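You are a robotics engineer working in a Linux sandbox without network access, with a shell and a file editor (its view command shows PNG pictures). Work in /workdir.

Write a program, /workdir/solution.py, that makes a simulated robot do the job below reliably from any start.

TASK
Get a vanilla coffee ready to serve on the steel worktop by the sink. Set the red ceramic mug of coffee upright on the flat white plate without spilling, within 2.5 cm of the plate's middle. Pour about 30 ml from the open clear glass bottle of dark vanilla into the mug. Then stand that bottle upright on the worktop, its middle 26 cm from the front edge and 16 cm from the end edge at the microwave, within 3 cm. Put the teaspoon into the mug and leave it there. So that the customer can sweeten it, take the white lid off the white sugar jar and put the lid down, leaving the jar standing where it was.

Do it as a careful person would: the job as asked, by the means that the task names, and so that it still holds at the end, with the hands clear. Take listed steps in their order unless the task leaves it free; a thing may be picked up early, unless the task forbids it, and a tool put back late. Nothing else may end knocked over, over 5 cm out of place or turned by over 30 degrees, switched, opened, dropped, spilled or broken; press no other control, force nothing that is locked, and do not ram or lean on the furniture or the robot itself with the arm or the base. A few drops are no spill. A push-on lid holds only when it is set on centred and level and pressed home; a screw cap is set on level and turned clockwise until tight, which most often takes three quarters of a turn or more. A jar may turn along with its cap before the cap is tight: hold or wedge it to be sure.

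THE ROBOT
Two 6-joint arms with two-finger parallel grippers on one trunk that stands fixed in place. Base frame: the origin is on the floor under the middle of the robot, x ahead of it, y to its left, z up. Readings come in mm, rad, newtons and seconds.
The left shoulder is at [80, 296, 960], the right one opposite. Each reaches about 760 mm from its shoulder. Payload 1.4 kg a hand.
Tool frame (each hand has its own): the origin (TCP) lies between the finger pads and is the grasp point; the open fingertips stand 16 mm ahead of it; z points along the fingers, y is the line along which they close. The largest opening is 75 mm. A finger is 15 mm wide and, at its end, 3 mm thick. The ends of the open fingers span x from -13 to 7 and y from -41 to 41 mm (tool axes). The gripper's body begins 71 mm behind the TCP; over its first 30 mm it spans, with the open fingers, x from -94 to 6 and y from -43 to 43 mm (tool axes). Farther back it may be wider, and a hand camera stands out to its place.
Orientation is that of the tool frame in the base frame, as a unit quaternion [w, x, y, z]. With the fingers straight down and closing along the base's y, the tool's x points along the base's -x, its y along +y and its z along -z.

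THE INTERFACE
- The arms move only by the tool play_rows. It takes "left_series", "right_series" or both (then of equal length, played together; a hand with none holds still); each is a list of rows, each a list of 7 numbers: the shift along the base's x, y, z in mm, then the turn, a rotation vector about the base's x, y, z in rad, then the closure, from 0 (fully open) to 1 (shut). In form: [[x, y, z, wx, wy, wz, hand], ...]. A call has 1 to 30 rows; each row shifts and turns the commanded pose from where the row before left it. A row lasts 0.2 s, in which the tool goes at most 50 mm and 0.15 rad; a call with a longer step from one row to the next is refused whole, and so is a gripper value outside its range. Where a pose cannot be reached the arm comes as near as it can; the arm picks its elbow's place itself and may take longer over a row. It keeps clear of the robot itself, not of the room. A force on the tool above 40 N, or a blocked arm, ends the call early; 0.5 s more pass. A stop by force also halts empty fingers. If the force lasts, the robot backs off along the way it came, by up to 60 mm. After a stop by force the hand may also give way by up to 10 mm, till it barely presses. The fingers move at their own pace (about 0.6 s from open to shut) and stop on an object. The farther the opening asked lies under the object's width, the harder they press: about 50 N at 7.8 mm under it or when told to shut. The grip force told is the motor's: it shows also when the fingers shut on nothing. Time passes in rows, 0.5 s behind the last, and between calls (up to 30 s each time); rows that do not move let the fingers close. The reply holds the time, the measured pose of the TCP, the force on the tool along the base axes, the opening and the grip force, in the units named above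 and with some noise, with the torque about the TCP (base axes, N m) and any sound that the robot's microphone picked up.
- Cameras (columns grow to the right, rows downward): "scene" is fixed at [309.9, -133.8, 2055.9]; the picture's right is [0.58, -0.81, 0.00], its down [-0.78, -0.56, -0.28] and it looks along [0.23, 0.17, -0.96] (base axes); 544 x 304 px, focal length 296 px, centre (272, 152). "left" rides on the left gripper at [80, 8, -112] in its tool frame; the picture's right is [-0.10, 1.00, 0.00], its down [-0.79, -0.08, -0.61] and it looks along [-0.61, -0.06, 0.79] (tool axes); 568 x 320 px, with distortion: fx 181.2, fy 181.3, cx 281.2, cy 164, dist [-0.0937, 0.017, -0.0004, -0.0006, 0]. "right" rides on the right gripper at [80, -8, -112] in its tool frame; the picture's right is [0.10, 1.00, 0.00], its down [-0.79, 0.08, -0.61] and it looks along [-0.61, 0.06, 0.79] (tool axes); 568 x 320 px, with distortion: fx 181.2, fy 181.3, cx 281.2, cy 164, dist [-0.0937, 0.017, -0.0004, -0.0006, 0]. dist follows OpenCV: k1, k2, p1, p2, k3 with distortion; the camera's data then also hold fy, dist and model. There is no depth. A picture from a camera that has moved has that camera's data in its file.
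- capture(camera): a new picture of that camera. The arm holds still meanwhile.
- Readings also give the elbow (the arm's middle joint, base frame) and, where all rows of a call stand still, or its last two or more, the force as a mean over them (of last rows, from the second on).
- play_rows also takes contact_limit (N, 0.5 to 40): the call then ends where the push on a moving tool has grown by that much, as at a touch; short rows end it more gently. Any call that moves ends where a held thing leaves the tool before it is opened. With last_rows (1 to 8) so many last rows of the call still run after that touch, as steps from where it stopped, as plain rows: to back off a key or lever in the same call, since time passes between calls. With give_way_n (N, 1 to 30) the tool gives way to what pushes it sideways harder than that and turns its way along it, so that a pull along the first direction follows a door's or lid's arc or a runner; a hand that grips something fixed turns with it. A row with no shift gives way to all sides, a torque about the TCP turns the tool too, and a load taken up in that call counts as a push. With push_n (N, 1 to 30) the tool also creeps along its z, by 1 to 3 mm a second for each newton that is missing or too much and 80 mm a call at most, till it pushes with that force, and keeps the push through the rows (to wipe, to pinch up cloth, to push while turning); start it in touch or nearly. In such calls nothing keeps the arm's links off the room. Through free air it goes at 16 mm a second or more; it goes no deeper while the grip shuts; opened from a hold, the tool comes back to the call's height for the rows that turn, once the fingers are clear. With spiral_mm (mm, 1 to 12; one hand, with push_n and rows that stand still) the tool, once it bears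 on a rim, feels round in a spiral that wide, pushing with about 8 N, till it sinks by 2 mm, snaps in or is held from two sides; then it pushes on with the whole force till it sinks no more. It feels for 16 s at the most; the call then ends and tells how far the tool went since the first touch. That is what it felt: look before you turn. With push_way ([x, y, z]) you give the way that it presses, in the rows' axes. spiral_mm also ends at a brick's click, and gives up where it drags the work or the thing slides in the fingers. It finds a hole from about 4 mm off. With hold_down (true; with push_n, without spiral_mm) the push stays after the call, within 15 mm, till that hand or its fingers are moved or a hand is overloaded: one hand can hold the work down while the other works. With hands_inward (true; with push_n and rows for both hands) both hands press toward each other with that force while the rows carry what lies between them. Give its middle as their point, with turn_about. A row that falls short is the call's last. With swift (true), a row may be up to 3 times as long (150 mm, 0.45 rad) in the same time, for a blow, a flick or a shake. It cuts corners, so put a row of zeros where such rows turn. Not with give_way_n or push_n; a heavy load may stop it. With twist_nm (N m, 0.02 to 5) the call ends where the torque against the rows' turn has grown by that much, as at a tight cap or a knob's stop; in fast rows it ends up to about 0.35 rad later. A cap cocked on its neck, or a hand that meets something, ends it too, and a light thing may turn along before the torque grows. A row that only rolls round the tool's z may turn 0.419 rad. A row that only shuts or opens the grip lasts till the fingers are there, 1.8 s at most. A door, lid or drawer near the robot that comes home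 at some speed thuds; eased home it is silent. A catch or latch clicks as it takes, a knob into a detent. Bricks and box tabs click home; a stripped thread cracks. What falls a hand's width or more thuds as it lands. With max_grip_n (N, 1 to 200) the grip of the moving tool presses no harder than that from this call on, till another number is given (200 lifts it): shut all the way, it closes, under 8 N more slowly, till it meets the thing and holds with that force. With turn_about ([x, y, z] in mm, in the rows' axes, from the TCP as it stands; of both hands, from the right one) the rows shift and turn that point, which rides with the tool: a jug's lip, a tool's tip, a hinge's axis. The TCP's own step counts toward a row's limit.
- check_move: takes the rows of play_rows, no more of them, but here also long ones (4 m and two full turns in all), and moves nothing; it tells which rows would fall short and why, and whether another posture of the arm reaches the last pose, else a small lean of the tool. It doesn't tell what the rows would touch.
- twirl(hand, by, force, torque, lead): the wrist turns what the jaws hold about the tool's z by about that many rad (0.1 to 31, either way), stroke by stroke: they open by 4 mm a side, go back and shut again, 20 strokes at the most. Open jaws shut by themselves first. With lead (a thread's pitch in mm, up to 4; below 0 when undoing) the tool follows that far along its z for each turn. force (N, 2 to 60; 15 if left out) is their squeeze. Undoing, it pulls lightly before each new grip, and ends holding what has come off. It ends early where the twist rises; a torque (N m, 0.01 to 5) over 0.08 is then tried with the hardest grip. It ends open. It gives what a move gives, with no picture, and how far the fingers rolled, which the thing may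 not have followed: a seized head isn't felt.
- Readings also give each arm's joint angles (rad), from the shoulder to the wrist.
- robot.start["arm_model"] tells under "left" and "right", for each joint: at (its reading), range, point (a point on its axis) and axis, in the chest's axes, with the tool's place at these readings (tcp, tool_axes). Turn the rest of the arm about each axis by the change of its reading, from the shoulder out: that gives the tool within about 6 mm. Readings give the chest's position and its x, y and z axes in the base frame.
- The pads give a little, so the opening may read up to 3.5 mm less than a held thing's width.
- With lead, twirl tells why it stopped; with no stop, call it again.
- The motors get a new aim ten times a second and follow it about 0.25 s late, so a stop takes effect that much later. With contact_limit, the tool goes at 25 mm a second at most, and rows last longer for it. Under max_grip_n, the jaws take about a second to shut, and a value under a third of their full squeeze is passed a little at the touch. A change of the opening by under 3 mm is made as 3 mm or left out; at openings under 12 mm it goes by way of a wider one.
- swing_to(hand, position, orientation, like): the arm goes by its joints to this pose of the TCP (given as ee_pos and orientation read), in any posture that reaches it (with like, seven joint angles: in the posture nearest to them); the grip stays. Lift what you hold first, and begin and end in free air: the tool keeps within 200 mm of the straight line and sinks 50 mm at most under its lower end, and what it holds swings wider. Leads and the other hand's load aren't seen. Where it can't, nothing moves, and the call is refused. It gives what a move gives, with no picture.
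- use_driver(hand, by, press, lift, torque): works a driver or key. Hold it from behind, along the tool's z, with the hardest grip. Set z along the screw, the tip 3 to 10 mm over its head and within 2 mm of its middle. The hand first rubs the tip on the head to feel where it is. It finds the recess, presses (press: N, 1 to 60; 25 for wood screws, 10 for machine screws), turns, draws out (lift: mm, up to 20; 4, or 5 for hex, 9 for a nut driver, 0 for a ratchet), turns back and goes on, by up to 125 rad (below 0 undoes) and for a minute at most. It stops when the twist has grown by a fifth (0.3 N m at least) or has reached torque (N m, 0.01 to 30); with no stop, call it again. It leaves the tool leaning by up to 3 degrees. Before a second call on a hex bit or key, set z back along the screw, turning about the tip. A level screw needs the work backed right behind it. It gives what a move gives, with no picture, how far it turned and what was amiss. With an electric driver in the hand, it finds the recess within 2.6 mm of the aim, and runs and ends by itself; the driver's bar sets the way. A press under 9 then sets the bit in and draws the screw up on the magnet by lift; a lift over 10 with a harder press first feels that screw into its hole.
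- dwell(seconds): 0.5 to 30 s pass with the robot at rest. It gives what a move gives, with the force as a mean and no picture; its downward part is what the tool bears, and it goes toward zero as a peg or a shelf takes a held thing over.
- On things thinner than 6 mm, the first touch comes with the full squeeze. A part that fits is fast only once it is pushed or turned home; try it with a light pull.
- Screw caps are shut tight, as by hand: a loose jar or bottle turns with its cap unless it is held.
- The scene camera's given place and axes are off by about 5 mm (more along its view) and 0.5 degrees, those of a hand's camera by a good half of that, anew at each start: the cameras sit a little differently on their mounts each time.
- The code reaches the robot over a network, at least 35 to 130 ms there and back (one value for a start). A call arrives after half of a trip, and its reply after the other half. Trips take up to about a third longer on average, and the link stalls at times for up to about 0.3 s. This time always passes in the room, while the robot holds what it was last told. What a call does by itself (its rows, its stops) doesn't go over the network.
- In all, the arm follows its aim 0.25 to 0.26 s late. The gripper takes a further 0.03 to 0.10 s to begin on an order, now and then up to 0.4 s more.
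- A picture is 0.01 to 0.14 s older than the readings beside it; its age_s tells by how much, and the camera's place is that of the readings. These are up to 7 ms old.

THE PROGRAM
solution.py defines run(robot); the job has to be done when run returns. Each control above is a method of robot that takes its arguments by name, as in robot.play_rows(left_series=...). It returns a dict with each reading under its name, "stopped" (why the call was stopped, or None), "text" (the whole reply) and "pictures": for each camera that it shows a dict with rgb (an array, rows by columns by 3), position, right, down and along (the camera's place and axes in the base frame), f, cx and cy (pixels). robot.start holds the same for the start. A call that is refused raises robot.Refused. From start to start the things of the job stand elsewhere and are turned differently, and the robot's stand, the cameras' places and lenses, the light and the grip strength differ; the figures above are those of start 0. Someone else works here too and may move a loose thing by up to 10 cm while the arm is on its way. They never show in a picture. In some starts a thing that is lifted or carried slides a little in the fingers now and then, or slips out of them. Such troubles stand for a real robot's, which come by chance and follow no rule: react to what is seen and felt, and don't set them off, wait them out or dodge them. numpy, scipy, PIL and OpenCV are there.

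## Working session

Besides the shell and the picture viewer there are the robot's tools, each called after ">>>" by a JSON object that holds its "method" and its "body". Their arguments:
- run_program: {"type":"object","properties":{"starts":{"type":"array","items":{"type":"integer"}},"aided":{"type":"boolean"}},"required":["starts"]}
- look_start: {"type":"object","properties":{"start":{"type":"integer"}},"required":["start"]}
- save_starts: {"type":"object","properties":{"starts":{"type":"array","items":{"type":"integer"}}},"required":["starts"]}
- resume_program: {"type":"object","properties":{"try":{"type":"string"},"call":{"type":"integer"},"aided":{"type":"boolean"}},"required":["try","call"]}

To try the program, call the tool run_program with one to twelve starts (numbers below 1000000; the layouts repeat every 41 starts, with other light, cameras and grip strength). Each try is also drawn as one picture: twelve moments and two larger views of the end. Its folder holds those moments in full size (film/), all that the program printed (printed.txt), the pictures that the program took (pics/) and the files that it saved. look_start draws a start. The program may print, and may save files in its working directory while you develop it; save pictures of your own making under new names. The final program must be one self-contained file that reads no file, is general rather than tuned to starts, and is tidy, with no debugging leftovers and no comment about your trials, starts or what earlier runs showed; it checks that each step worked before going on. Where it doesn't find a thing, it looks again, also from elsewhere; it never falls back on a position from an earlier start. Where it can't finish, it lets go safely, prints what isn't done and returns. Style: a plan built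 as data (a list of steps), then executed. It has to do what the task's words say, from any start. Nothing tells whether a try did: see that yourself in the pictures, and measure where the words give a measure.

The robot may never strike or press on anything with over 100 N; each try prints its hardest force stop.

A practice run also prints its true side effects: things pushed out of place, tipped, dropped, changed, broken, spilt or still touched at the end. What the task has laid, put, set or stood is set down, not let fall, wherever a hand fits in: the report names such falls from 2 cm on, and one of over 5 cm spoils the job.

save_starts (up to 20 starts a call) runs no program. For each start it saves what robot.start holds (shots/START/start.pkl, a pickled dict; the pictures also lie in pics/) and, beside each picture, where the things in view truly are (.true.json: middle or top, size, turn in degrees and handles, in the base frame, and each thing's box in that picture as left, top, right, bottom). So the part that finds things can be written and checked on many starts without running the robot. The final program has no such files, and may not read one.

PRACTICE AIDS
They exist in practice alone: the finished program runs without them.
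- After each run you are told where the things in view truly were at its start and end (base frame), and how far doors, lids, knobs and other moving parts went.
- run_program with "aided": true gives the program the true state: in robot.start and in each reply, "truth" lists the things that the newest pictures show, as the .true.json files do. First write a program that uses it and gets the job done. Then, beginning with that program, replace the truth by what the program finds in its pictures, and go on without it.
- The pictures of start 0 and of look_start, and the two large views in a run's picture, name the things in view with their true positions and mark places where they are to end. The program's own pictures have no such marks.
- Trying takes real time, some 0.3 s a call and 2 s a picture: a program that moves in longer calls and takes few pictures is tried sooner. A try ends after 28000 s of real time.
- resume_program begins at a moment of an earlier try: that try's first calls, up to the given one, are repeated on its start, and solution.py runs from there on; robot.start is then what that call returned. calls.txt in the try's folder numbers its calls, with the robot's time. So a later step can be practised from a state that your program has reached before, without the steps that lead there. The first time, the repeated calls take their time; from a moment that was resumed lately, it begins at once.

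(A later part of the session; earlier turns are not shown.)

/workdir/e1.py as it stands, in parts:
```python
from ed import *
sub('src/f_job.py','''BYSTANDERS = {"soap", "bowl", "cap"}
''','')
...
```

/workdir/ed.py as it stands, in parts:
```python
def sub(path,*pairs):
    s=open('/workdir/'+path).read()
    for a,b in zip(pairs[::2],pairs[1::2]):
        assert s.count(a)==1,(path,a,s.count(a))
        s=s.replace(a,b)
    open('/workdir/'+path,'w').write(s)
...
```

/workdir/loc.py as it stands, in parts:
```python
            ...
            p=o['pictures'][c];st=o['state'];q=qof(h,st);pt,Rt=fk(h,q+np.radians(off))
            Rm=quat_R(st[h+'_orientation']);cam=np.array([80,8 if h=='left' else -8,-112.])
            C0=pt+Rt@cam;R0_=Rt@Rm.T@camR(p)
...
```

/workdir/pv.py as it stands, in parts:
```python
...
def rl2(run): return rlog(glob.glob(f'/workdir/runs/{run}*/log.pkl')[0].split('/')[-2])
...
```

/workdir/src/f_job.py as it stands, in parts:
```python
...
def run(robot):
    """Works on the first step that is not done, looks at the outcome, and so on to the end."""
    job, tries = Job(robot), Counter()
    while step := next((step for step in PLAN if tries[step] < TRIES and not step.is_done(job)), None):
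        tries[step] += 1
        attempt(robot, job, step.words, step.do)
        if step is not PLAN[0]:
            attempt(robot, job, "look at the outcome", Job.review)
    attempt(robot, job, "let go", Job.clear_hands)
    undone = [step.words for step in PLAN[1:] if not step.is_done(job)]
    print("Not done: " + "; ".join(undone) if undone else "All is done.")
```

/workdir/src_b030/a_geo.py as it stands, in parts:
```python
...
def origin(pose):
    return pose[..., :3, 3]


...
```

View /workdir/v/a.png

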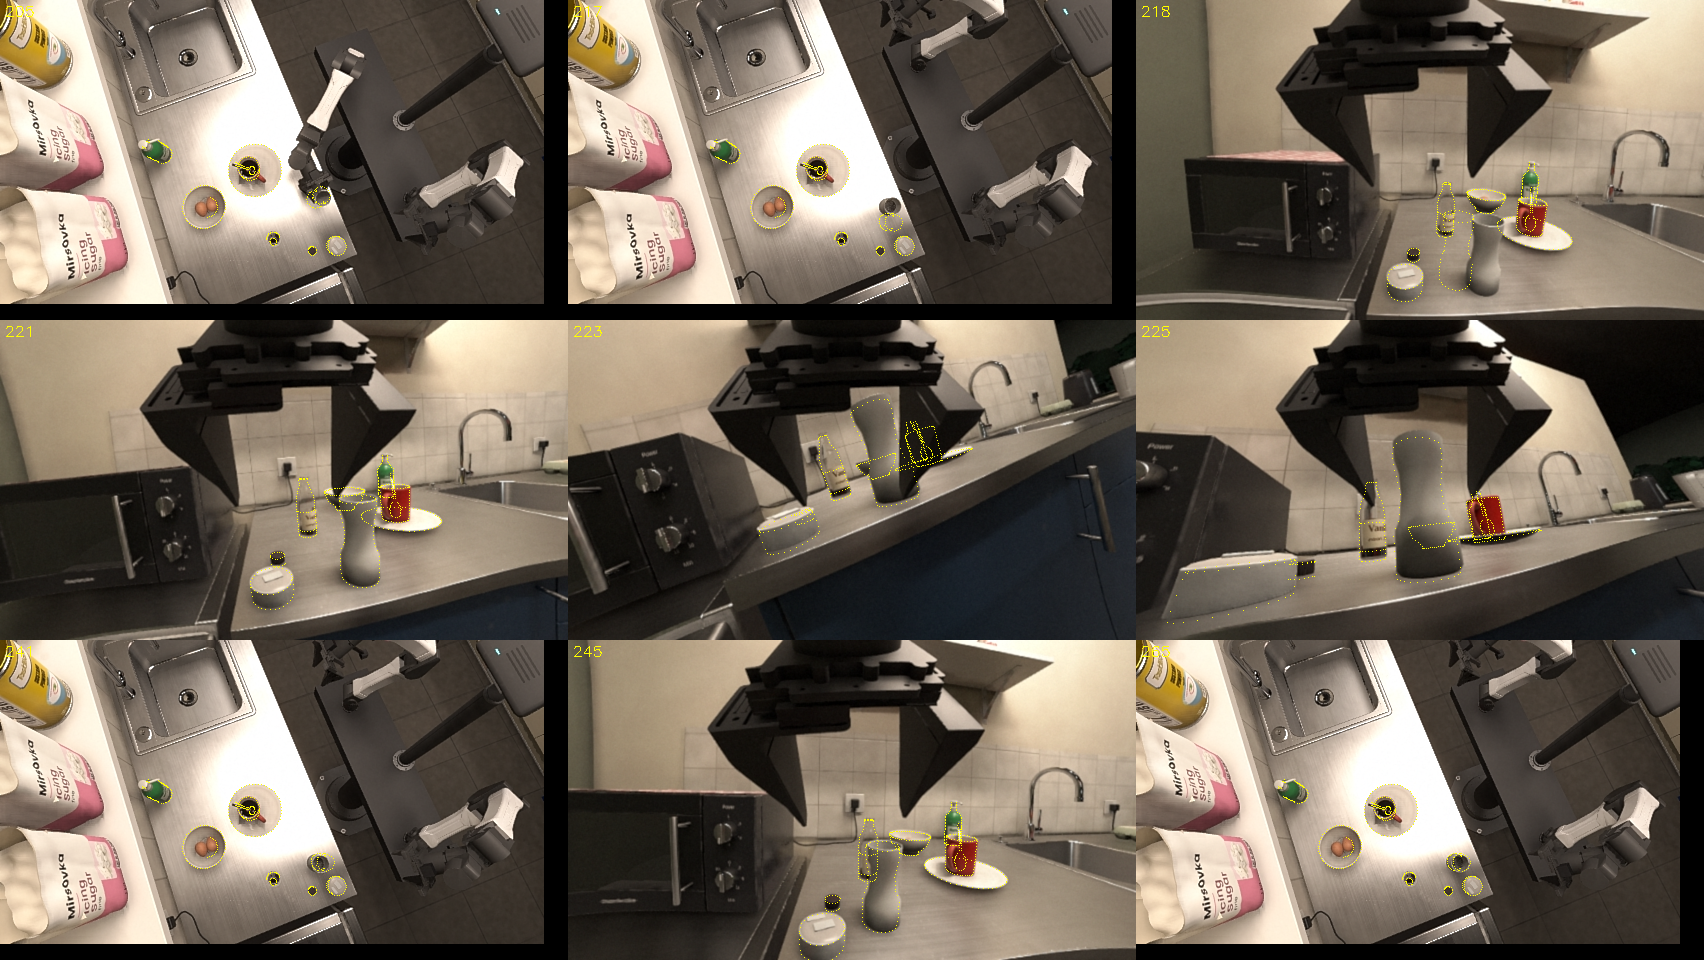

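```bash
cd /workdir && cat > t85.py <<'E'
from pv import *
from scipy.spatial.transform import Rotation as Ro
L=rl2(sys.argv[1]);i=int(sys.argv[2]);side=sys.argv[3]
for k in (i-1,i):
    n,kw,o,t=L[k];rows=np.array(kw[side+'_series'])
    p=np.array(L[k-1][2][side+'_ee_pos']);q=L[k-1][2][side+'_orientation'];R=Ro.from_quat([*q[1:],q[0]])
    jar=[origin(P) for nm,(P,s) in t['things'].items() if 'jar' in nm][0]
    print(k,o['text'][:160].replace('\n',' | '))
    for r in rows[:12]:
        p=p+r[:3];R=Ro.from_rotvec(r[3:6])*R;M=R.as_matrix()
        tips=[p+M@np.array([-3,s*41,16]) for s in(-1,1)]
        print(' ',p.round(),M[:,2].round(2),[(round(float(norm((x-jar)[:2]))),round(float(x[2]-910))) for x in tips])
E
python t85.py 033_start3008 216 right; grep -n "def free_route" -A42 src/e_plan.py; grep -n "^class Space" -A62 src/e_plan.py; grep -n "HOLDING\|\"jar\"" src/e_plan.py src/c_see.py | head
```

```text
215 time: 341.6 | left_ee_pos: [239.1, 328.7, 1179.0] | left_orientation: [0.427, -0.016, 0.904, -0.028] | left_contact_force: [0.3, 1.1, -0.1] | left_ft_torque: [-0.02, 0.
  [423. 248. 995.] [ 0.8  0.6 -0.2] [(45, 82), (43, 86)]
  [419. 245. 995.] [ 0.8  0.6 -0.2] [(43, 82), (42, 87)]
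  [412. 240. 996.] [ 0.8  0.6 -0.2] [(41, 83), (41, 87)]
  [406. 235. 997.] [ 0.8  0.6 -0.2] [(42, 84), (41, 88)]
  [399. 230. 997.] [ 0.8  0.6 -0.2] [(43, 84), (43, 89)]
  [392. 225. 998.] [ 0.8  0.6 -0.2] [(47, 85), (47, 90)]
  [384. 219. 999.] [ 0.8  0.6 -0.2] [(52, 86), (52, 90)]
  [ 379.  215. 1000.] [ 0.8  0.6 -0.2] [(56, 86), (56, 91)]
  [ 377.  213. 1000.] [ 0.8  0.6 -0.2] [(58, 87), (59, 91)]
216 time: 347.3 | left_ee_pos: [239.1, 328.7, 1179.1] | left_orientation: [0.427, -0.016, 0.904, -0.028] | left_contact_force: [-0.5, 1.2, -0.7] | left_ft_torque: [0.01, -0
  [ 373.  211. 1000.] [ 0.7  0.6 -0.3] [(60, 87), (63, 90)]
  [ 359.  200. 1014.] [ 0.7  0.6 -0.3] [(74, 101), (77, 104)]
  [ 374.  181. 1032.] [ 0.8  0.6 -0.3] [(90, 120), (66, 122)]
  [ 395.  156. 1042.] [ 0.8  0.6 -0.3] [(116, 130), (63, 131)]
  [ 415.  129. 1051.] [ 0.8  0.6 -0.3] [(147, 139), (78, 139)]
  [ 432.  101. 1061.] [ 0.8  0.5 -0.3] [(179, 149), (105, 148)]
  [ 446.   71. 1070.] [ 0.8  0.5 -0.3] [(212, 158), (135, 156)]
  [ 458.   40. 1079.] [ 0.8  0.5 -0.4] [(246, 167), (167, 165)]
  [ 467.    8. 1088.] [ 0.8  0.4 -0.4] [(280, 176), (201, 173)]
  [ 472.  -24. 1096.] [ 0.8  0.4 -0.4] [(314, 184), (234, 181)]
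  [ 475.  -58. 1104.] [ 0.8  0.4 -0.4] [(347, 192), (267, 188)]
  [ 474.  -91. 1112.] [ 0.8  0.3 -0.5] [(380, 199), (300, 196)]
169:def free_route(space, goal):
170-    """Joints along a way for an arm that is free to turn its hand."""
171-    arm = space.arm
172-    exits = [solve_joints(arm.side, shift(*ways_out(tool).T) @ tool)[0]
173-             for tool in (arm.pose, tool_pose(arm.side, goal))]
174-    nodes = np.clip(np.vstack(exits + [scattered(arm.joints, goal, (15, 22, 22, 25, 20, 20), 900)]),
175-                    LOWEST + arm.offsets + (2, 2, 8, 2, 2, 2), HIGHEST + arm.offsets - (2, 2, 15, 2, 2, 2))
176-    return route(arm.joints, goal, nodes, np.array([8, 7, 7, 4, 3, 2]),
177-                 partial(space.gaps, touching=False), 50, lambda joints: np.zeros(len(joints)))
178-
179-
180-def level_route(space, goal):
181-    """Tool poses along a low way on which the held thing stays upright, to a pose of the tool."""
182-    arm, radius = space.arm, SHAPES[space.arm.held].radius
183-    grasp = turn(2, -heading(arm.grasp.tool)) @ arm.grasp.tool
184-    ends = (arm.wanted, goal)
185-    first, last = (np.append(origin(tool @ inv(grasp)), heading(tool)) for tool in ends)
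186-    floor = min(first[2], last[2])
187-
188-    def tools(states):
189-        return shift(*states.T[:3]) @ turn(2, states.T[3]) @ grasp
190-
191-    def clearance(states):
192-        """It counts as tight wherever the thing would not land on bare worktop if it slipped."""
193-        x, y = states.T[:2]
194-        bare = ball_gaps(columns(x, y, 0, radius)[:, None], space.posts * (1, 1, 0, 1))
195-        bare = bare * space.world.on_worktop(x, y, radius + 5)
196-        return np.minimum(space.comfort(tools(states)), np.maximum(bare, TIGHT + 4.5))
197-
198-    nodes = np.vstack([state + columns(*ways_out(tool).T, 0) for state, tool in zip((first, last), ends)]
199-                      + [scattered(first, last, (120, 120, 130, 25), 2000)])
200-    nodes[:, 2] = np.maximum(nodes[:, 2], floor)
201-    return tools(route(first, last, nodes, np.array([1, 1, 1, 2]), clearance, 22,
202-                       lambda states: (states[:, 2] - floor) / 50))
203-
204-
205-# ---------------------------------------------------------------- ways to hold the things
206-
207-@dataclass(frozen=True, eq=False)
208-class Grasp:
209-    """How a hand takes a thing; the poses are the tool's, in the thing's frame."""
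210-    tool: np.ndarray
211-    standoff: np.ndarray    # where the last look is taken and the straight approach begins
67:class Space:
68-    """The room that one arm has with this opening and load.
69-
70-    In planning a thing's handling, skip names it: it does not count, and an idle arm is at home.
71-    """
72-
73-    def __init__(self, world, arm, opening, load=NO_BALLS, skip=None):
74-        self.world, self.arm, self.opening, self.load = world, arm, opening, load
75-        self.boxes, self.posts = fittings(world.corner), posts_of(world, skip)
76-        other = arm.other
77-        idle = skip and other.held in (None, skip)
78-        self.others = arm_balls(other.side, mirrored(other.side, HOME), WIDEST) if idle else other.balls()
79-
80-    def gaps(self, joints, touching=True):
81-        """The clearance at each set of joints; fingers and load may be touching the worktop."""
82-        balls = arm_balls(self.arm.side, joints, self.opening, self.load)
83-        *points, radii = np.moveaxis(balls, -1, 0).astype(np.float32)
84-        over = 2 * (box_gap(points, self.boxes[0]) - radii)
85-        if touching:
86-            over = over[:, len(finger_balls(0)):balls.shape[1] - len(self.load)]
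87-        gaps = np.full_like(radii, 1e3)
88-        for box in self.boxes[1:]:
89-            gaps = np.minimum(gaps, box_gap(points, box))
90-        for post in self.posts:
91-            gaps = np.minimum(gaps, post_gap(points, post))
92-        return np.min([(gaps - radii).min(1), over.min(1), ball_gaps(balls, self.others)], axis=0)
93-
94-    def comfort(self, poses):
95-        """For tool poses, the lesser of clearance and room in the joints."""
96-        joints, room = solve_joints(self.arm.side, poses, self.arm.offsets)
97-        comfort = np.where(room > 0.3, np.minimum(TIGHT + 2 * room, COMFORT), NO_WAY)
98-        within = np.flatnonzero(comfort > 0)
99-        for start in range(0, len(within), 400):
100-            part = within[start:start + 400]
101-            comfort[part] = np.minimum(comfort[part], self.gaps(joints[part]))
102-        return comfort
103-
104-    def merit(self, ways, least=TIGHT):
105-        """How good each row of tool poses is: its least comfort, less a toll for a bent wrist."""
106-        joints, room = solve_joints(self.arm.side, ways, self.arm.offsets)
107-        comfort = np.where((room > 0.3).all(-1), COMFORT, NO_WAY)
108-        for index in range(ways.shape[-3]):
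109-            alive = comfort >= least
110-            comfort[alive] = np.minimum(comfort[alive], self.comfort(ways[alive][:, index]))
111-        toll = np.abs(joints[..., 4:]).mean(-2) @ (0.04, 0.01)
112-        return np.where(comfort >= least, comfort - toll, NO_WAY)
113-
114-
115-def route(start, goal, nodes, scale, clearance, wanted, dislike):
116-    """The best way from start to goal through some of the nodes, as closely spaced states."""
117-    least = np.clip(clearance(np.array([start, goal])).min(), -20, TIGHT) - 2
118-
119-    def leg(first, second):
120-        return np.linspace(first, second, int(norm((second - first) * scale) / 12) + 3)[1:]
121-
122-    def toll(gaps):
123-        return 1 + 8 * np.maximum(1 - gaps / wanted, 0) ** 2
124-
125-    def cheapest(nodes, neighbours):
126-        """The nodes of the cheapest way from the first to the last; legs are tested as they come up."""
127-        lengths = cdist(nodes * scale, nodes * scale)
128-        near = lengths <= np.sort(lengths, axis=0)[min(neighbours, len(nodes) - 1)]
129-        plain = (near | near.T) * (lengths * (1 + np.add.outer(dislike(nodes), dislike(nodes)) / 2) + 20)
src/e_plan.py:254:HOLDING = side_grasp(18, 69, 5, 60, 8, (39, 63), 0)      # by the jar's waist
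src/e_plan.py:272:    "jar": [HOLDING],
src/e_plan.py:273:    "open jar": [HOLDING],
src/e_plan.py:495:    places = np.concatenate([[jar], free_spots(world, "jar", jar)[0]])
src/e_plan.py:500:        holds = reach(world, "jar", places, holder, HOLDING)
src/e_plan.py:501:        pulls = reach(world, "jar", places, puller, grasp)
src/e_plan.py:509:                        Choice(merits.max(), holder, HOLDING.moved(first)),
src/c_see.py:278:    "jar": Round(JAR_BODY + ((119.5, 33), (145, 33)), ((144.5, 32.5),), ((0, 31), (119.5, 33)),
```

```bash
cd /workdir && cp -r src src_b033 && python - <<'E'
from ed import sub
sub('src/f_job.py','''    print("Not done: " + "; ".join(undone) if undone else "All is done.")
''','''    print(f"About {job.poured:.0f} ml of vanilla are in the mug.")
    print("Not done: " + "; ".join(undone) if undone else "All is done.")
''')
E
cat src/[a-y]_*.py > solution.py; python -c "import solution"; awk 'length>110' solution.py; python -m pyflakes solution.py 2>&1 | head; grep -nE "open\(|pickle|truth|savez|imwrite|\.save|environ|start [0-9]" solution.py; wc -l solution.py; sed -n 1,60p solution.py; cp solution.py final_034.py
```

```text
python3.13: No module named pyflakes
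2072:    def jar_is_open(self):
2127 solution.py
"""Gets a vanilla coffee ready to serve: mug on the plate, vanilla, spoon, sugar jar opened.

Lengths are in mm and angles in degrees. A pose is a 4 x 4 matrix in the base frame, and
most functions take whole arrays of poses. A ball is a row (x, y, z, radius).
"""
from collections import Counter, namedtuple
from dataclasses import dataclass, replace
from functools import cache, partial
from itertools import accumulate, product

import cv2
import numpy as np
from numpy.linalg import inv, norm
from scipy import ndimage
from scipy.sparse import csr_array
from scipy.sparse.csgraph import dijkstra
from scipy.spatial.distance import cdist
from scipy.spatial.transform import Rotation


class Trouble(Exception):
    """Something did not go as planned; the step may be tried again."""


# ---------------------------------------------------------------- geometry

def sin(angle):
    return np.sin(np.radians(angle))


def cos(angle):
    return np.cos(np.radians(angle))


def bearing(x, y):
    return np.degrees(np.arctan2(y, x))


def wrap(angle):
    return (angle + 180) % 360 - 180


def columns(*values):
    return np.stack(np.broadcast_arrays(*values), -1).astype(float)


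def combos(*ranges):
    """Every combination of the ranges' values, as one flat array per range."""
    return [values.ravel() for values in np.meshgrid(*ranges, indexing="ij")]


def turn(axis, angle):
    """Poses that turn about x, y or z (axis 0, 1 or 2)."""
    pose = np.tile(np.eye(4), np.shape(angle) + (1, 1))
    i, j = (axis + 1) % 3, (axis + 2) % 3
    pose[..., i, i] = pose[..., j, j] = cos(angle)
    pose[..., j, i] = sin(angle)
    pose[..., i, j] = -sin(angle)
    return pose
```

>>> {"method": "run_program", "body": {"starts": [3012,3013,3014,3015,3016,3017,3018,3019,3020,3021,3022,3023]}}

```text
start 3012: the program ran to its end; ended at 365 s after 226 calls; force stops 0; side effects: none; picture: runs/034_start3012/film.png
truly, at the start (base frame, mm): mug middle [596.0, -321.0, 957.0], turned 90.0 degrees; side plate middle [617.0, -90.0, 920.0], turned 90.0 degrees; vanilla bottle middle [703.0, 220.0, 987.0], turned -108.0 degrees; left back counter worktop top [612.0, -27.0, 910.0], turned -90.0 degrees; teaspoon middle [398.0, -165.0, 917.0], turned -20.0 degrees; sugar jar middle [450.0, 190.0, 978.0], turned -19.0 degrees; white sugar lid middle [450.0, 190.0, 1044.0], turned -19.0 degrees; brown vanilla cap middle [450.0, 280.0, 918.0], turned 90.0 degrees; microwave power dial middle [480.0, 497.0, 1045.0], turned to 180.0 degrees (shut 0.0, open 180.0); microwave timer dial middle [480.0, 497.0, 948.0], turned to 0.0 degrees (shut 0.0, open 300.0)
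truly, at the end (base frame, mm): mug middle [622.0, -81.0, 964.0], turned 119.0 degrees; side plate middle [617.0, -90.0, 920.0], turned 90.0 degrees; vanilla bottle middle [566.0, 177.0, 987.0], turned -161.0 degrees; left back counter worktop top [612.0, -27.0, 910.0], turned -90.0 degrees; teaspoon middle [651.0, -101.0, 986.0], turned -162.0 degrees; sugar jar middle [452.0, 191.0, 978.0], turned -20.0 degrees; microwave power dial middle [480.0, 497.0, 1045.0], turned to 180.0 degrees (shut 0.0, open 180.0); brown vanilla cap middle [450.0, 280.0, 918.0], turned 90.0 degrees; microwave timer dial middle [480.0, 497.0, 948.0], turned to 0.0 degrees (shut 0.0, open 300.0); white sugar lid middle [398.0, 72.0, 925.0], turned 10.0 degrees
truly, parts that move: microwave power dial turns from 0 (shut) to 180 (open) degrees: 180 at the start, 180 to 180 on the way, 180 at the end; microwave timer dial turns from 0 (shut) to 300 (open) degrees: 0 at the start, 0 to 0 on the way, 0 at the end; washing-up liquid pump slides from 0 (shut) to 14 (open) mm: -0 at the start, -0 to -0 on the way, -0 at the end; tap spout turns from 0 (shut) to 60 (open) degrees: 0 at the start, 0 to 0 on the way, 0 at the end; microwave door turns from 0 (shut) to 100 (open) degrees: 0 at the start, 0 to 0 on the way, 0 at the end; back counter cupboard door turns from 0 (shut) to 94 (open) degrees: 0 at the start, 0 to 0 on the way, 0 at the end
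About 30 ml of vanilla are in the mug.
All is done.

start 3013: the program ran to its end; ended at 444 s after 276 calls; force stops 0; side effects: none; picture: runs/034_start3013/film.png
truly, at the start (base frame, mm): mug middle [526.0, -300.0, 957.0], turned 90.0 degrees; side plate middle [571.0, -128.0, 920.0], turned 89.0 degrees; vanilla bottle middle [675.0, 151.0, 987.0], turned -146.0 degrees; left back counter worktop top [662.0, 23.0, 910.0], turned -90.0 degrees; teaspoon middle [436.0, -241.0, 917.0], turned 95.0 degrees; sugar jar middle [467.0, 48.0, 978.0], turned 102.0 degrees; brown vanilla cap middle [500.0, 330.0, 918.0], turned 90.0 degrees; white sugar lid middle [467.0, 48.0, 1044.0], turned 102.0 degrees; microwave timer dial middle [530.0, 547.0, 948.0], turned to 0.0 degrees (shut 0.0, open 300.0); back counter cupboard door middle [401.0, 78.0, 515.0], turned to 0.0 degrees (shut 0.0, open 94.0)
truly, at the end (base frame, mm): mug middle [558.0, -123.0, 964.0], turned 131.0 degrees; side plate middle [571.0, -128.0, 920.0], turned 89.0 degrees; vanilla bottle middle [601.0, 237.0, 987.0], turned -149.0 degrees; left back counter worktop top [662.0, 23.0, 910.0], turned -90.0 degrees; teaspoon middle [587.0, -125.0, 987.0], turned -166.0 degrees; sugar jar middle [470.0, 42.0, 978.0], turned 106.0 degrees; white sugar lid middle [445.0, 278.0, 925.0], turned -158.0 degrees; brown vanilla cap middle [500.0, 330.0, 918.0], turned 90.0 degrees; microwave power dial middle [530.0, 547.0, 1045.0], turned to 180.0 degrees (shut 0.0, open 180.0); microwave timer dial middle [530.0, 547.0, 948.0], turned to 0.0 degrees (shut 0.0, open 300.0)
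truly, parts that move: microwave timer dial turns from 0 (shut) to 300 (open) degrees: 0 at the start, 0 to 0 on the way, 0 at the end; back counter cupboard door turns from 0 (shut) to 94 (open) degrees: 0 at the start, 0 to 0 on the way, 0 at the end; microwave power dial turns from 0 (shut) to 180 (open) degrees: 180 at the start, 180 to 180 on the way, 180 at the end; washing-up liquid pump slides from 0 (shut) to 14 (open) mm: -0 at the start, -0 to -0 on the way, -0 at the end
Trouble (take the lid off the sugar jar): the jar has slid in the fingers
About 31 ml of vanilla are in the mug.
All is done.

start 3014: the program ran to its end; ended at 561 s after 345 calls; force stops 0; side effects: none; picture: runs/034_start3014/film.png
truly, at the start (base frame, mm): mug middle [653.0, -315.0, 957.0], turned 90.0 degrees; side plate middle [580.0, -124.0, 920.0], turned 90.0 degrees; vanilla bottle middle [709.0, 135.0, 987.0], turned 72.0 degrees; left back counter worktop top [662.0, 23.0, 910.0], turned -90.0 degrees; teaspoon middle [423.0, -257.0, 917.0], turned -108.0 degrees; sugar jar middle [425.0, -76.0, 978.0], turned 171.0 degrees; brown vanilla cap middle [500.0, 330.0, 918.0], turned 90.0 degrees; white sugar lid middle [425.0, -76.0, 1044.0], turned 171.0 degrees; microwave timer dial middle [530.0, 547.0, 948.0], turned to 0.0 degrees (shut 0.0, open 300.0); back counter cupboard door middle [401.0, 78.0, 515.0], turned to 0.0 degrees (shut 0.0, open 94.0)
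truly, at the end (base frame, mm): mug middle [585.0, -108.0, 964.0], turned 118.0 degrees; side plate middle [580.0, -124.0, 920.0], turned 90.0 degrees; vanilla bottle middle [609.0, 239.0, 987.0], turned 104.0 degrees; left back counter worktop top [662.0, 23.0, 910.0], turned -90.0 degrees; teaspoon middle [610.0, -117.0, 985.0], turned -168.0 degrees; sugar jar middle [426.0, -81.0, 978.0], turned 167.0 degrees; white sugar lid middle [439.0, -259.0, 925.0], turned 91.0 degrees; brown vanilla cap middle [500.0, 330.0, 918.0], turned 90.0 degrees; microwave power dial middle [530.0, 547.0, 1045.0], turned to 180.0 degrees (shut 0.0, open 180.0); microwave timer dial middle [530.0, 547.0, 948.0], turned to 0.0 degrees (shut 0.0, open 300.0)
truly, parts that move: microwave timer dial turns from 0 (shut) to 300 (open) degrees: 0 at the start, 0 to 0 on the way, 0 at the end; back counter cupboard door turns from 0 (shut) to 94 (open) degrees: 0 at the start, 0 to 0 on the way, 0 at the end; microwave power dial turns from 0 (shut) to 180 (open) degrees: 180 at the start, 180 to 180 on the way, 180 at the end; washing-up liquid pump slides from 0 (shut) to 14 (open) mm: -0 at the start, -0 to -0 on the way, -0 at the end; tap spout turns from 0 (shut) to 60 (open) degrees: 0 at the start, 0 to 0 on the way, 0 at the end
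Trouble (pour 30 ml of vanilla into the mug): the bottle has left the fingers
Trouble (pour 30 ml of vanilla into the mug): nothing more arrives in the mug; the bottle may have turned in the fingers
Trouble (pour 30 ml of vanilla into the mug): the bottle has slid in the fingers
About 28 ml of vanilla are in the mug.
All is done.

start 3015: the program ran to its end; ended at 330 s after 199 calls; force stops 0; side effects: none; picture: runs/034_start3015/film.png
truly, at the start (base frame, mm): mug middle [512.0, -252.0, 957.0], turned 90.0 degrees; side plate middle [530.0, -58.0, 920.0], turned 90.0 degrees; vanilla bottle middle [618.0, 257.0, 987.0], turned 75.0 degrees; left back counter worktop top [612.0, -27.0, 910.0], turned -90.0 degrees; teaspoon middle [385.0, -225.0, 917.0], turned -96.0 degrees; sugar jar middle [392.0, 162.0, 978.0], turned 179.0 degrees; white sugar lid middle [392.0, 162.0, 1044.0], turned 179.0 degrees; brown vanilla cap middle [450.0, 280.0, 918.0], turned 90.0 degrees; microwave power dial middle [480.0, 497.0, 1045.0], turned to 180.0 degrees (shut 0.0, open 180.0); microwave timer dial middle [480.0, 497.0, 948.0], turned to 0.0 degrees (shut 0.0, open 300.0)
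truly, at the end (base frame, mm): mug middle [524.0, -55.0, 964.0], turned 123.0 degrees; side plate middle [530.0, -58.0, 920.0], turned 90.0 degrees; vanilla bottle middle [560.0, 192.0, 987.0], turned 85.0 degrees; left back counter worktop top [612.0, -27.0, 910.0], turned -90.0 degrees; teaspoon middle [547.0, -66.0, 983.0], turned -147.0 degrees; sugar jar middle [392.0, 163.0, 978.0], turned 178.0 degrees; white sugar lid middle [392.0, -193.0, 925.0], turned -158.0 degrees; microwave power dial middle [480.0, 497.0, 1045.0], turned to 180.0 degrees (shut 0.0, open 180.0); brown vanilla cap middle [450.0, 280.0, 918.0], turned 90.0 degrees; microwave timer dial middle [480.0, 497.0, 948.0], turned to 0.0 degrees (shut 0.0, open 300.0)
truly, parts that move: microwave power dial turns from 0 (shut) to 180 (open) degrees: 180 at the start, 180 to 180 on the way, 180 at the end; microwave timer dial turns from 0 (shut) to 300 (open) degrees: 0 at the start, 0 to 0 on the way, 0 at the end; washing-up liquid pump slides from 0 (shut) to 14 (open) mm: -0 at the start, -0 to -0 on the way, -0 at the end
About 27 ml of vanilla are in the mug.
All is done.

start 3016: the program ran to its end; ended at 619 s after 354 calls; force stops 0; side effects: none; picture: runs/034_start3016/film.png
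truly, at the start (base frame, mm): mug middle [681.0, -395.0, 957.0], turned 90.0 degrees; side plate middle [561.0, -190.0, 920.0], turned 90.0 degrees; vanilla bottle middle [683.0, 29.0, 987.0], turned 158.0 degrees; left back counter worktop top [612.0, -128.0, 910.0], turned -90.0 degrees; teaspoon middle [342.0, -157.0, 917.0], turned 107.0 degrees; sugar jar middle [466.0, -2.0, 978.0], turned 176.0 degrees; microwave power dial middle [480.0, 396.0, 1045.0], turned to 180.0 degrees (shut 0.0, open 180.0); brown vanilla cap middle [450.0, 180.0, 918.0], turned 90.0 degrees; white sugar lid middle [466.0, -2.0, 1044.0], turned 176.0 degrees; microwave door middle [508.0, 626.0, 992.0], turned to 0.0 degrees (shut 0.0, open 100.0)
truly, at the end (base frame, mm): mug middle [559.0, -181.0, 964.0], turned 117.0 degrees; side plate middle [561.0, -190.0, 920.0], turned 90.0 degrees; vanilla bottle middle [558.0, 100.0, 987.0], turned 122.0 degrees; left back counter worktop top [612.0, -128.0, 910.0], turned -90.0 degrees; teaspoon middle [579.0, -179.0, 987.0], turned -123.0 degrees; sugar jar middle [468.0, 1.0, 978.0], turned 179.0 degrees; microwave power dial middle [480.0, 396.0, 1045.0], turned to 180.0 degrees (shut 0.0, open 180.0); microwave timer dial middle [480.0, 396.0, 948.0], turned to 0.0 degrees (shut 0.0, open 300.0); white sugar lid middle [398.0, 125.0, 925.0], turned -37.0 degrees; brown vanilla cap middle [450.0, 180.0, 918.0], turned 90.0 degrees
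truly, parts that move: microwave power dial turns from 0 (shut) to 180 (open) degrees: 180 at the start, 180 to 180 on the way, 180 at the end; microwave door turns from 0 (shut) to 100 (open) degrees: 0 at the start, 0 to 0 on the way, 0 at the end; microwave timer dial turns from 0 (shut) to 300 (open) degrees: 0 at the start, 0 to 0 on the way, 0 at the end; washing-up liquid pump slides from 0 (shut) to 14 (open) mm: -0 at the start, -0 to -0 on the way, -0 at the end; tap spout turns from 0 (shut) to 60 (open) degrees: 0 at the start, 0 to 0 on the way, 0 at the end; back counter cupboard door turns from 0 (shut) to 94 (open) degrees: 0 at the start, 0 to 0 on the way, 0 at the end
Trouble (set the mug on the plate): the mug has slid in the fingers
Trouble (put the teaspoon into the mug): something has been moved
Trouble (put the teaspoon into the mug): the spoon had to be drawn into the open
Trouble (put the teaspoon into the mug): the spoon had to be drawn into the open
Trouble (put the teaspoon into the mug): the spoon has left the fingers
Trouble (look at the outcome): the right arm was stopped: stopped in row 1 (right hand): the held thing left the tool; the commanded pose is now the measured one
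Trouble (put the teaspoon into the mug): the spoon has left the fingers
About 27 ml of vanilla are in the mug.
All is done.

start 3017: the program ran to its end; ended at 610 s after 360 calls; force stops 0; side effects: none; picture: runs/034_start3017/film.png
truly, at the start (base frame, mm): mug middle [602.0, -226.0, 957.0], turned 90.0 degrees; side plate middle [530.0, -21.0, 920.0], turned 90.0 degrees; vanilla bottle middle [646.0, 263.0, 987.0], turned 118.0 degrees; left back counter worktop top [612.0, 73.0, 910.0], turned -90.0 degrees; teaspoon middle [360.0, -98.0, 917.0], turned -115.0 degrees; sugar jar middle [393.0, 203.0, 978.0], turned 68.0 degrees; white sugar lid middle [393.0, 203.0, 1044.0], turned 68.0 degrees; brown vanilla cap middle [450.0, 380.0, 918.0], turned 90.0 degrees; microwave power dial middle [480.0, 596.0, 1045.0], turned to 180.0 degrees (shut 0.0, open 180.0); microwave timer dial middle [480.0, 596.0, 948.0], turned to 0.0 degrees (shut 0.0, open 300.0)
truly, at the end (base frame, mm): mug middle [528.0, -13.0, 964.0], turned 119.0 degrees; side plate middle [530.0, -21.0, 920.0], turned 90.0 degrees; vanilla bottle middle [573.0, 286.0, 987.0], turned 144.0 degrees; left back counter worktop top [612.0, 73.0, 910.0], turned -90.0 degrees; teaspoon middle [549.0, -18.0, 984.0], turned -149.0 degrees; sugar jar middle [394.0, 208.0, 978.0], turned 68.0 degrees; brown vanilla cap middle [450.0, 380.0, 918.0], turned 90.0 degrees; microwave power dial middle [480.0, 596.0, 1045.0], turned to 180.0 degrees (shut 0.0, open 180.0); white sugar lid middle [512.0, 182.0, 925.0], turned -163.0 degrees; microwave timer dial middle [480.0, 596.0, 948.0], turned to 0.0 degrees (shut 0.0, open 300.0)
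truly, parts that move: microwave power dial turns from 0 (shut) to 180 (open) degrees: 180 at the start, 180 to 180 on the way, 180 at the end; microwave timer dial turns from 0 (shut) to 300 (open) degrees: 0 at the start, 0 to 0 on the way, 0 at the end; washing-up liquid pump slides from 0 (shut) to 14 (open) mm: -0 at the start, -0 to -0 on the way, -0 at the end; tap spout turns from 0 (shut) to 60 (open) degrees: 0 at the start, 0 to 0 on the way, 0 at the end; back counter cupboard door turns from 0 (shut) to 94 (open) degrees: 0 at the start, 0 to 0 on the way, 0 at the end
Trouble (pour 30 ml of vanilla into the mug): the bottle has slid in the fingers
About 30 ml of vanilla are in the mug.
All is done.

start 3018: the program ran to its end; ended at 470 s after 270 calls; force stops 0; side effects: none; picture: runs/034_start3018/film.png
truly, at the start (base frame, mm): mug middle [471.0, -434.0, 958.0], turned 90.0 degrees; side plate middle [580.0, -234.0, 920.0], turned 90.0 degrees; vanilla bottle middle [773.0, 10.0, 987.0], turned 103.0 degrees; left back counter worktop top [662.0, -77.0, 910.0], turned -90.0 degrees; teaspoon middle [420.0, -294.0, 917.0], turned -180.0 degrees; sugar jar middle [408.0, -188.0, 978.0], turned -166.0 degrees; brown vanilla cap middle [500.0, 230.0, 918.0], turned 90.0 degrees; microwave timer dial middle [530.0, 446.0, 948.0], turned to 0.0 degrees (shut 0.0, open 300.0); microwave power dial middle [530.0, 446.0, 1045.0], turned to 180.0 degrees (shut 0.0, open 180.0)
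truly, at the end (base frame, mm): mug middle [573.0, -223.0, 964.0], turned 121.0 degrees; side plate middle [580.0, -234.0, 920.0], turned 90.0 degrees; vanilla bottle middle [621.0, 146.0, 987.0], turned 111.0 degrees; left back counter worktop top [662.0, -77.0, 910.0], turned -90.0 degrees; teaspoon middle [597.0, -233.0, 984.0], turned -166.0 degrees; sugar jar middle [409.0, -190.0, 978.0], turned -166.0 degrees; white sugar lid middle [453.0, -367.0, 925.0], turned 118.0 degrees; microwave power dial middle [530.0, 446.0, 1045.0], turned to 180.0 degrees (shut 0.0, open 180.0); brown vanilla cap middle [500.0, 230.0, 918.0], turned 90.0 degrees; microwave timer dial middle [530.0, 446.0, 948.0], turned to 0.0 degrees (shut 0.0, open 300.0)
truly, parts that move: microwave timer dial turns from 0 (shut) to 300 (open) degrees: 0 at the start, 0 to 0 on the way, 0 at the end; microwave power dial turns from 0 (shut) to 180 (open) degrees: 180 at the start, 180 to 180 on the way, 180 at the end; washing-up liquid pump slides from 0 (shut) to 14 (open) mm: -0 at the start, -0 to -0 on the way, -0 at the end
About 29 ml of vanilla are in the mug.
All is done.

start 3019: the program ran to its end; ended at 574 s after 339 calls; force stops 0; side effects: none; picture: runs/034_start3019/film.png
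truly, at the start (base frame, mm): mug middle [600.0, -300.0, 957.0], turned 90.0 degrees; side plate middle [545.0, -55.0, 920.0], turned 177.0 degrees; vanilla bottle middle [541.0, 99.0, 987.0], turned -137.0 degrees; left back counter worktop top [612.0, -27.0, 910.0], turned -90.0 degrees; teaspoon middle [362.0, -230.0, 917.0], turned -168.0 degrees; sugar jar middle [379.0, 154.0, 978.0], turned 41.0 degrees; white sugar lid middle [379.0, 154.0, 1044.0], turned 41.0 degrees; brown vanilla cap middle [450.0, 280.0, 918.0], turned 90.0 degrees; microwave power dial middle [480.0, 497.0, 1045.0], turned to 180.0 degrees (shut 0.0, open 180.0); microwave timer dial middle [480.0, 497.0, 948.0], turned to 0.0 degrees (shut 0.0, open 300.0)
truly, at the end (base frame, mm): mug middle [530.0, -57.0, 964.0], turned 122.0 degrees; side plate middle [545.0, -55.0, 920.0], turned 177.0 degrees; vanilla bottle middle [580.0, 187.0, 987.0], turned -11.0 degrees; left back counter worktop top [612.0, -27.0, 910.0], turned -90.0 degrees; teaspoon middle [546.0, -60.0, 982.0], turned -135.0 degrees; sugar jar middle [382.0, 153.0, 978.0], turned 41.0 degrees; microwave power dial middle [480.0, 497.0, 1045.0], turned to 180.0 degrees (shut 0.0, open 180.0); brown vanilla cap middle [450.0, 280.0, 918.0], turned 90.0 degrees; microwave timer dial middle [480.0, 497.0, 948.0], turned to 0.0 degrees (shut 0.0, open 300.0); white sugar lid middle [405.0, 23.0, 925.0], turned 137.0 degrees
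truly, parts that move: microwave power dial turns from 0 (shut) to 180 (open) degrees: 180 at the start, 180 to 180 on the way, 180 at the end; microwave timer dial turns from 0 (shut) to 300 (open) degrees: 0 at the start, 0 to 0 on the way, 0 at the end; washing-up liquid pump slides from 0 (shut) to 14 (open) mm: -0 at the start, -0 to -0 on the way, -0 at the end
Trouble (set the mug on the plate): the mug has slid in the fingers
Trouble (pour 30 ml of vanilla into the mug): the bottle has slid in the fingers
Trouble (put the teaspoon into the mug): the right arm was stopped: stopped in row 7 (right hand): the held thing left the tool; the commanded pose is now the measured one
About 32 ml of vanilla are in the mug.
All is done.

start 3020: the program ran to its end; ended at 391 s after 238 calls; force stops 0; side effects: none; picture: runs/034_start3020/film.png
truly, at the start (base frame, mm): mug middle [620.0, -439.0, 957.0], turned 90.0 degrees; side plate middle [613.0, -190.0, 920.0], turned 90.0 degrees; vanilla bottle middle [790.0, 46.0, 987.0], turned -100.0 degrees; left back counter worktop top [612.0, -128.0, 910.0], turned -90.0 degrees; teaspoon middle [395.0, -260.0, 917.0], turned 150.0 degrees; sugar jar middle [438.0, -99.0, 978.0], turned 66.0 degrees; microwave power dial middle [480.0, 396.0, 1045.0], turned to 180.0 degrees (shut 0.0, open 180.0); microwave timer dial middle [480.0, 396.0, 948.0], turned to 0.0 degrees (shut 0.0, open 300.0); brown vanilla cap middle [450.0, 180.0, 918.0], turned 90.0 degrees; microwave door middle [508.0, 626.0, 992.0], turned to 0.0 degrees (shut 0.0, open 100.0); white sugar lid middle [438.0, -99.0, 1044.0], turned 66.0 degrees
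truly, at the end (base frame, mm): mug middle [618.0, -182.0, 964.0], turned 110.0 degrees; side plate middle [613.0, -190.0, 920.0], turned 90.0 degrees; vanilla bottle middle [562.0, 88.0, 987.0], turned -107.0 degrees; left back counter worktop top [612.0, -128.0, 910.0], turned -90.0 degrees; teaspoon middle [643.0, -199.0, 985.0], turned -163.0 degrees; sugar jar middle [440.0, -100.0, 978.0], turned 66.0 degrees; microwave power dial middle [480.0, 396.0, 1045.0], turned to 180.0 degrees (shut 0.0, open 180.0); white sugar lid middle [431.0, -231.0, 925.0], turned 5.0 degrees; microwave timer dial middle [480.0, 396.0, 948.0], turned to 0.0 degrees (shut 0.0, open 300.0); brown vanilla cap middle [450.0, 180.0, 918.0], turned 90.0 degrees; microwave door middle [508.0, 626.0, 992.0], turned to 0.0 degrees (shut 0.0, open 100.0)
truly, parts that move: microwave power dial turns from 0 (shut) to 180 (open) degrees: 180 at the start, 180 to 180 on the way, 180 at the end; microwave timer dial turns from 0 (shut) to 300 (open) degrees: 0 at the start, 0 to 0 on the way, 0 at the end; microwave door turns from 0 (shut) to 100 (open) degrees: 0 at the start, 0 to 0 on the way, 0 at the end; washing-up liquid pump slides from 0 (shut) to 14 (open) mm: -0 at the start, -0 to -0 on the way, -0 at the end; tap spout turns from 0 (shut) to 60 (open) degrees: 0 at the start, 0 to 0 on the way, 0 at the end
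About 29 ml of vanilla are in the mug.
All is done.

start 3021: the program ran to its end; ended at 924 s after 517 calls; force stops 0; side effects: none; picture: runs/034_start3021/film.png
truly, at the start (base frame, mm): mug middle [536.0, -250.0, 957.0], turned 90.0 degrees; side plate middle [530.0, -5.0, 920.0], turned 90.0 degrees; vanilla bottle middle [624.0, 274.0, 987.0], turned -4.0 degrees; left back counter worktop top [612.0, 23.0, 910.0], turned -90.0 degrees; teaspoon middle [393.0, -193.0, 917.0], turned 88.0 degrees; sugar jar middle [395.0, 240.0, 978.0], turned -111.0 degrees; white sugar lid middle [395.0, 240.0, 1044.0], turned -111.0 degrees; brown vanilla cap middle [450.0, 330.0, 918.0], turned 90.0 degrees; microwave power dial middle [480.0, 547.0, 1045.0], turned to 180.0 degrees (shut 0.0, open 180.0); microwave timer dial middle [480.0, 547.0, 948.0], turned to 0.0 degrees (shut 0.0, open 300.0)
truly, at the end (base frame, mm): mug middle [527.0, 0.0, 964.0], turned 118.0 degrees; side plate middle [530.0, -5.0, 920.0], turned 90.0 degrees; vanilla bottle middle [562.0, 239.0, 987.0], turned 69.0 degrees; left back counter worktop top [612.0, 23.0, 910.0], turned -90.0 degrees; teaspoon middle [555.0, -4.0, 988.0], turned -141.0 degrees; sugar jar middle [398.0, 243.0, 978.0], turned -110.0 degrees; brown vanilla cap middle [450.0, 330.0, 918.0], turned 90.0 degrees; microwave power dial middle [480.0, 547.0, 1045.0], turned to 180.0 degrees (shut 0.0, open 180.0); white sugar lid middle [476.0, 163.0, 925.0], turned -8.0 degrees; microwave timer dial middle [480.0, 547.0, 948.0], turned to 0.0 degrees (shut 0.0, open 300.0)
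truly, parts that move: microwave power dial turns from 0 (shut) to 180 (open) degrees: 180 at the start, 180 to 180 on the way, 180 at the end; microwave timer dial turns from 0 (shut) to 300 (open) degrees: 0 at the start, 0 to 0 on the way, 0 at the end; washing-up liquid pump slides from 0 (shut) to 14 (open) mm: -0 at the start, -0 to -0 on the way, -0 at the end
Trouble (set the mug on the plate): the mug has slid in the fingers
Trouble (set the mug on the plate): the mug has slid in the fingers
Trouble (pour 30 ml of vanilla into the mug): the bottle has slid in the fingers
Trouble (pour 30 ml of vanilla into the mug): the bottle has slid in the fingers
Trouble (pour 30 ml of vanilla into the mug): the bottle has slid in the fingers
Trouble (pour 30 ml of vanilla into the mug): the bottle has left the fingers
Trouble (pour 30 ml of vanilla into the mug): the bottle has slid in the fingers
Trouble (pour 30 ml of vanilla into the mug): the bottle has slid in the fingers
About 27 ml of vanilla are in the mug.
All is done.

start 3022: the program ran to its end; ended at 473 s after 265 calls; force stops 0; side effects: none; picture: runs/034_start3022/film.png
truly, at the start (base frame, mm): mug middle [533.0, -275.0, 957.0], turned 90.0 degrees; side plate middle [698.0, -47.0, 920.0], turned 88.0 degrees; vanilla bottle middle [662.0, 146.0, 987.0], turned -17.0 degrees; left back counter worktop top [662.0, 23.0, 910.0], turned -90.0 degrees; teaspoon middle [490.0, -66.0, 917.0], turned 43.0 degrees; sugar jar middle [491.0, 88.0, 978.0], turned -41.0 degrees; brown vanilla cap middle [500.0, 330.0, 918.0], turned 90.0 degrees; white sugar lid middle [491.0, 88.0, 1044.0], turned -41.0 degrees; microwave timer dial middle [530.0, 547.0, 948.0], turned to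 0.0 degrees (shut 0.0, open 300.0); back counter cupboard door middle [401.0, 78.0, 515.0], turned to 0.0 degrees (shut 0.0, open 94.0)
truly, at the end (base frame, mm): mug middle [684.0, -38.0, 964.0], turned 82.0 degrees; side plate middle [698.0, -47.0, 920.0], turned 88.0 degrees; vanilla bottle middle [608.0, 231.0, 987.0], turned 43.0 degrees; left back counter worktop top [662.0, 23.0, 910.0], turned -90.0 degrees; teaspoon middle [703.0, -52.0, 987.0], turned -162.0 degrees; sugar jar middle [489.0, 89.0, 978.0], turned -42.0 degrees; white sugar lid middle [442.0, 184.0, 925.0], turned 17.0 degrees; brown vanilla cap middle [500.0, 330.0, 918.0], turned 90.0 degrees; microwave power dial middle [530.0, 547.0, 1045.0], turned to 180.0 degrees (shut 0.0, open 180.0); microwave timer dial middle [530.0, 547.0, 948.0], turned to 0.0 degrees (shut 0.0, open 300.0)
truly, parts that move: microwave timer dial turns from 0 (shut) to 300 (open) degrees: 0 at the start, 0 to 0 on the way, 0 at the end; back counter cupboard door turns from 0 (shut) to 94 (open) degrees: 0 at the start, 0 to 0 on the way, 0 at the end; microwave power dial turns from 0 (shut) to 180 (open) degrees: 180 at the start, 180 to 180 on the way, 180 at the end; washing-up liquid pump slides from 0 (shut) to 14 (open) mm: -0 at the start, -0 to -0 on the way, -0 at the end
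About 31 ml of vanilla are in the mug.
All is done.

start 3023: the program ran to its end; ended at 440 s after 245 calls; force stops 0; side effects: none; picture: runs/034_start3023/film.png
truly, at the start (base frame, mm): mug middle [659.0, -382.0, 957.0], turned 90.0 degrees; side plate middle [560.0, -154.0, 920.0], turned 104.0 degrees; vanilla bottle middle [757.0, 4.0, 987.0], turned 175.0 degrees; left back counter worktop top [662.0, -77.0, 910.0], turned -90.0 degrees; teaspoon middle [377.0, -171.0, 917.0], turned -83.0 degrees; sugar jar middle [567.0, 60.0, 978.0], turned -103.0 degrees; brown vanilla cap middle [500.0, 230.0, 918.0], turned 90.0 degrees; microwave timer dial middle [530.0, 446.0, 948.0], turned to 0.0 degrees (shut 0.0, open 300.0); white sugar lid middle [567.0, 60.0, 1044.0], turned -103.0 degrees; back counter cupboard door middle [401.0, -22.0, 515.0], turned to 0.0 degrees (shut 0.0, open 94.0)
truly, at the end (base frame, mm): mug middle [561.0, -143.0, 964.0], turned 117.0 degrees; side plate middle [560.0, -154.0, 920.0], turned 104.0 degrees; vanilla bottle middle [612.0, 136.0, 987.0], turned 131.0 degrees; left back counter worktop top [662.0, -77.0, 910.0], turned -90.0 degrees; teaspoon middle [586.0, -152.0, 985.0], turned -167.0 degrees; sugar jar middle [567.0, 63.0, 978.0], turned -108.0 degrees; microwave power dial middle [530.0, 446.0, 1045.0], turned to 180.0 degrees (shut 0.0, open 180.0); brown vanilla cap middle [500.0, 230.0, 918.0], turned 90.0 degrees; microwave timer dial middle [530.0, 446.0, 948.0], turned to 0.0 degrees (shut 0.0, open 300.0); white sugar lid middle [591.0, 236.0, 925.0], turned 37.0 degrees
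truly, parts that move: microwave timer dial turns from 0 (shut) to 300 (open) degrees: 0 at the start, 0 to 0 on the way, 0 at the end; back counter cupboard door turns from 0 (shut) to 94 (open) degrees: 0 at the start, 0 to 0 on the way, 0 at the end; microwave power dial turns from 0 (shut) to 180 (open) degrees: 180 at the start, 180 to 180 on the way, 180 at the end; washing-up liquid pump slides from 0 (shut) to 14 (open) mm: -0 at the start, -0 to -0 on the way, -0 at the end; tap spout turns from 0 (shut) to 60 (open) degrees: 0 at the start, 0 to 0 on the way, 0 at the end; microwave door turns from 0 (shut) to 100 (open) degrees: 0 at the start, 0 to 0 on the way, 0 at the end
About 30 ml of vanilla are in the mug.
All is done.
```

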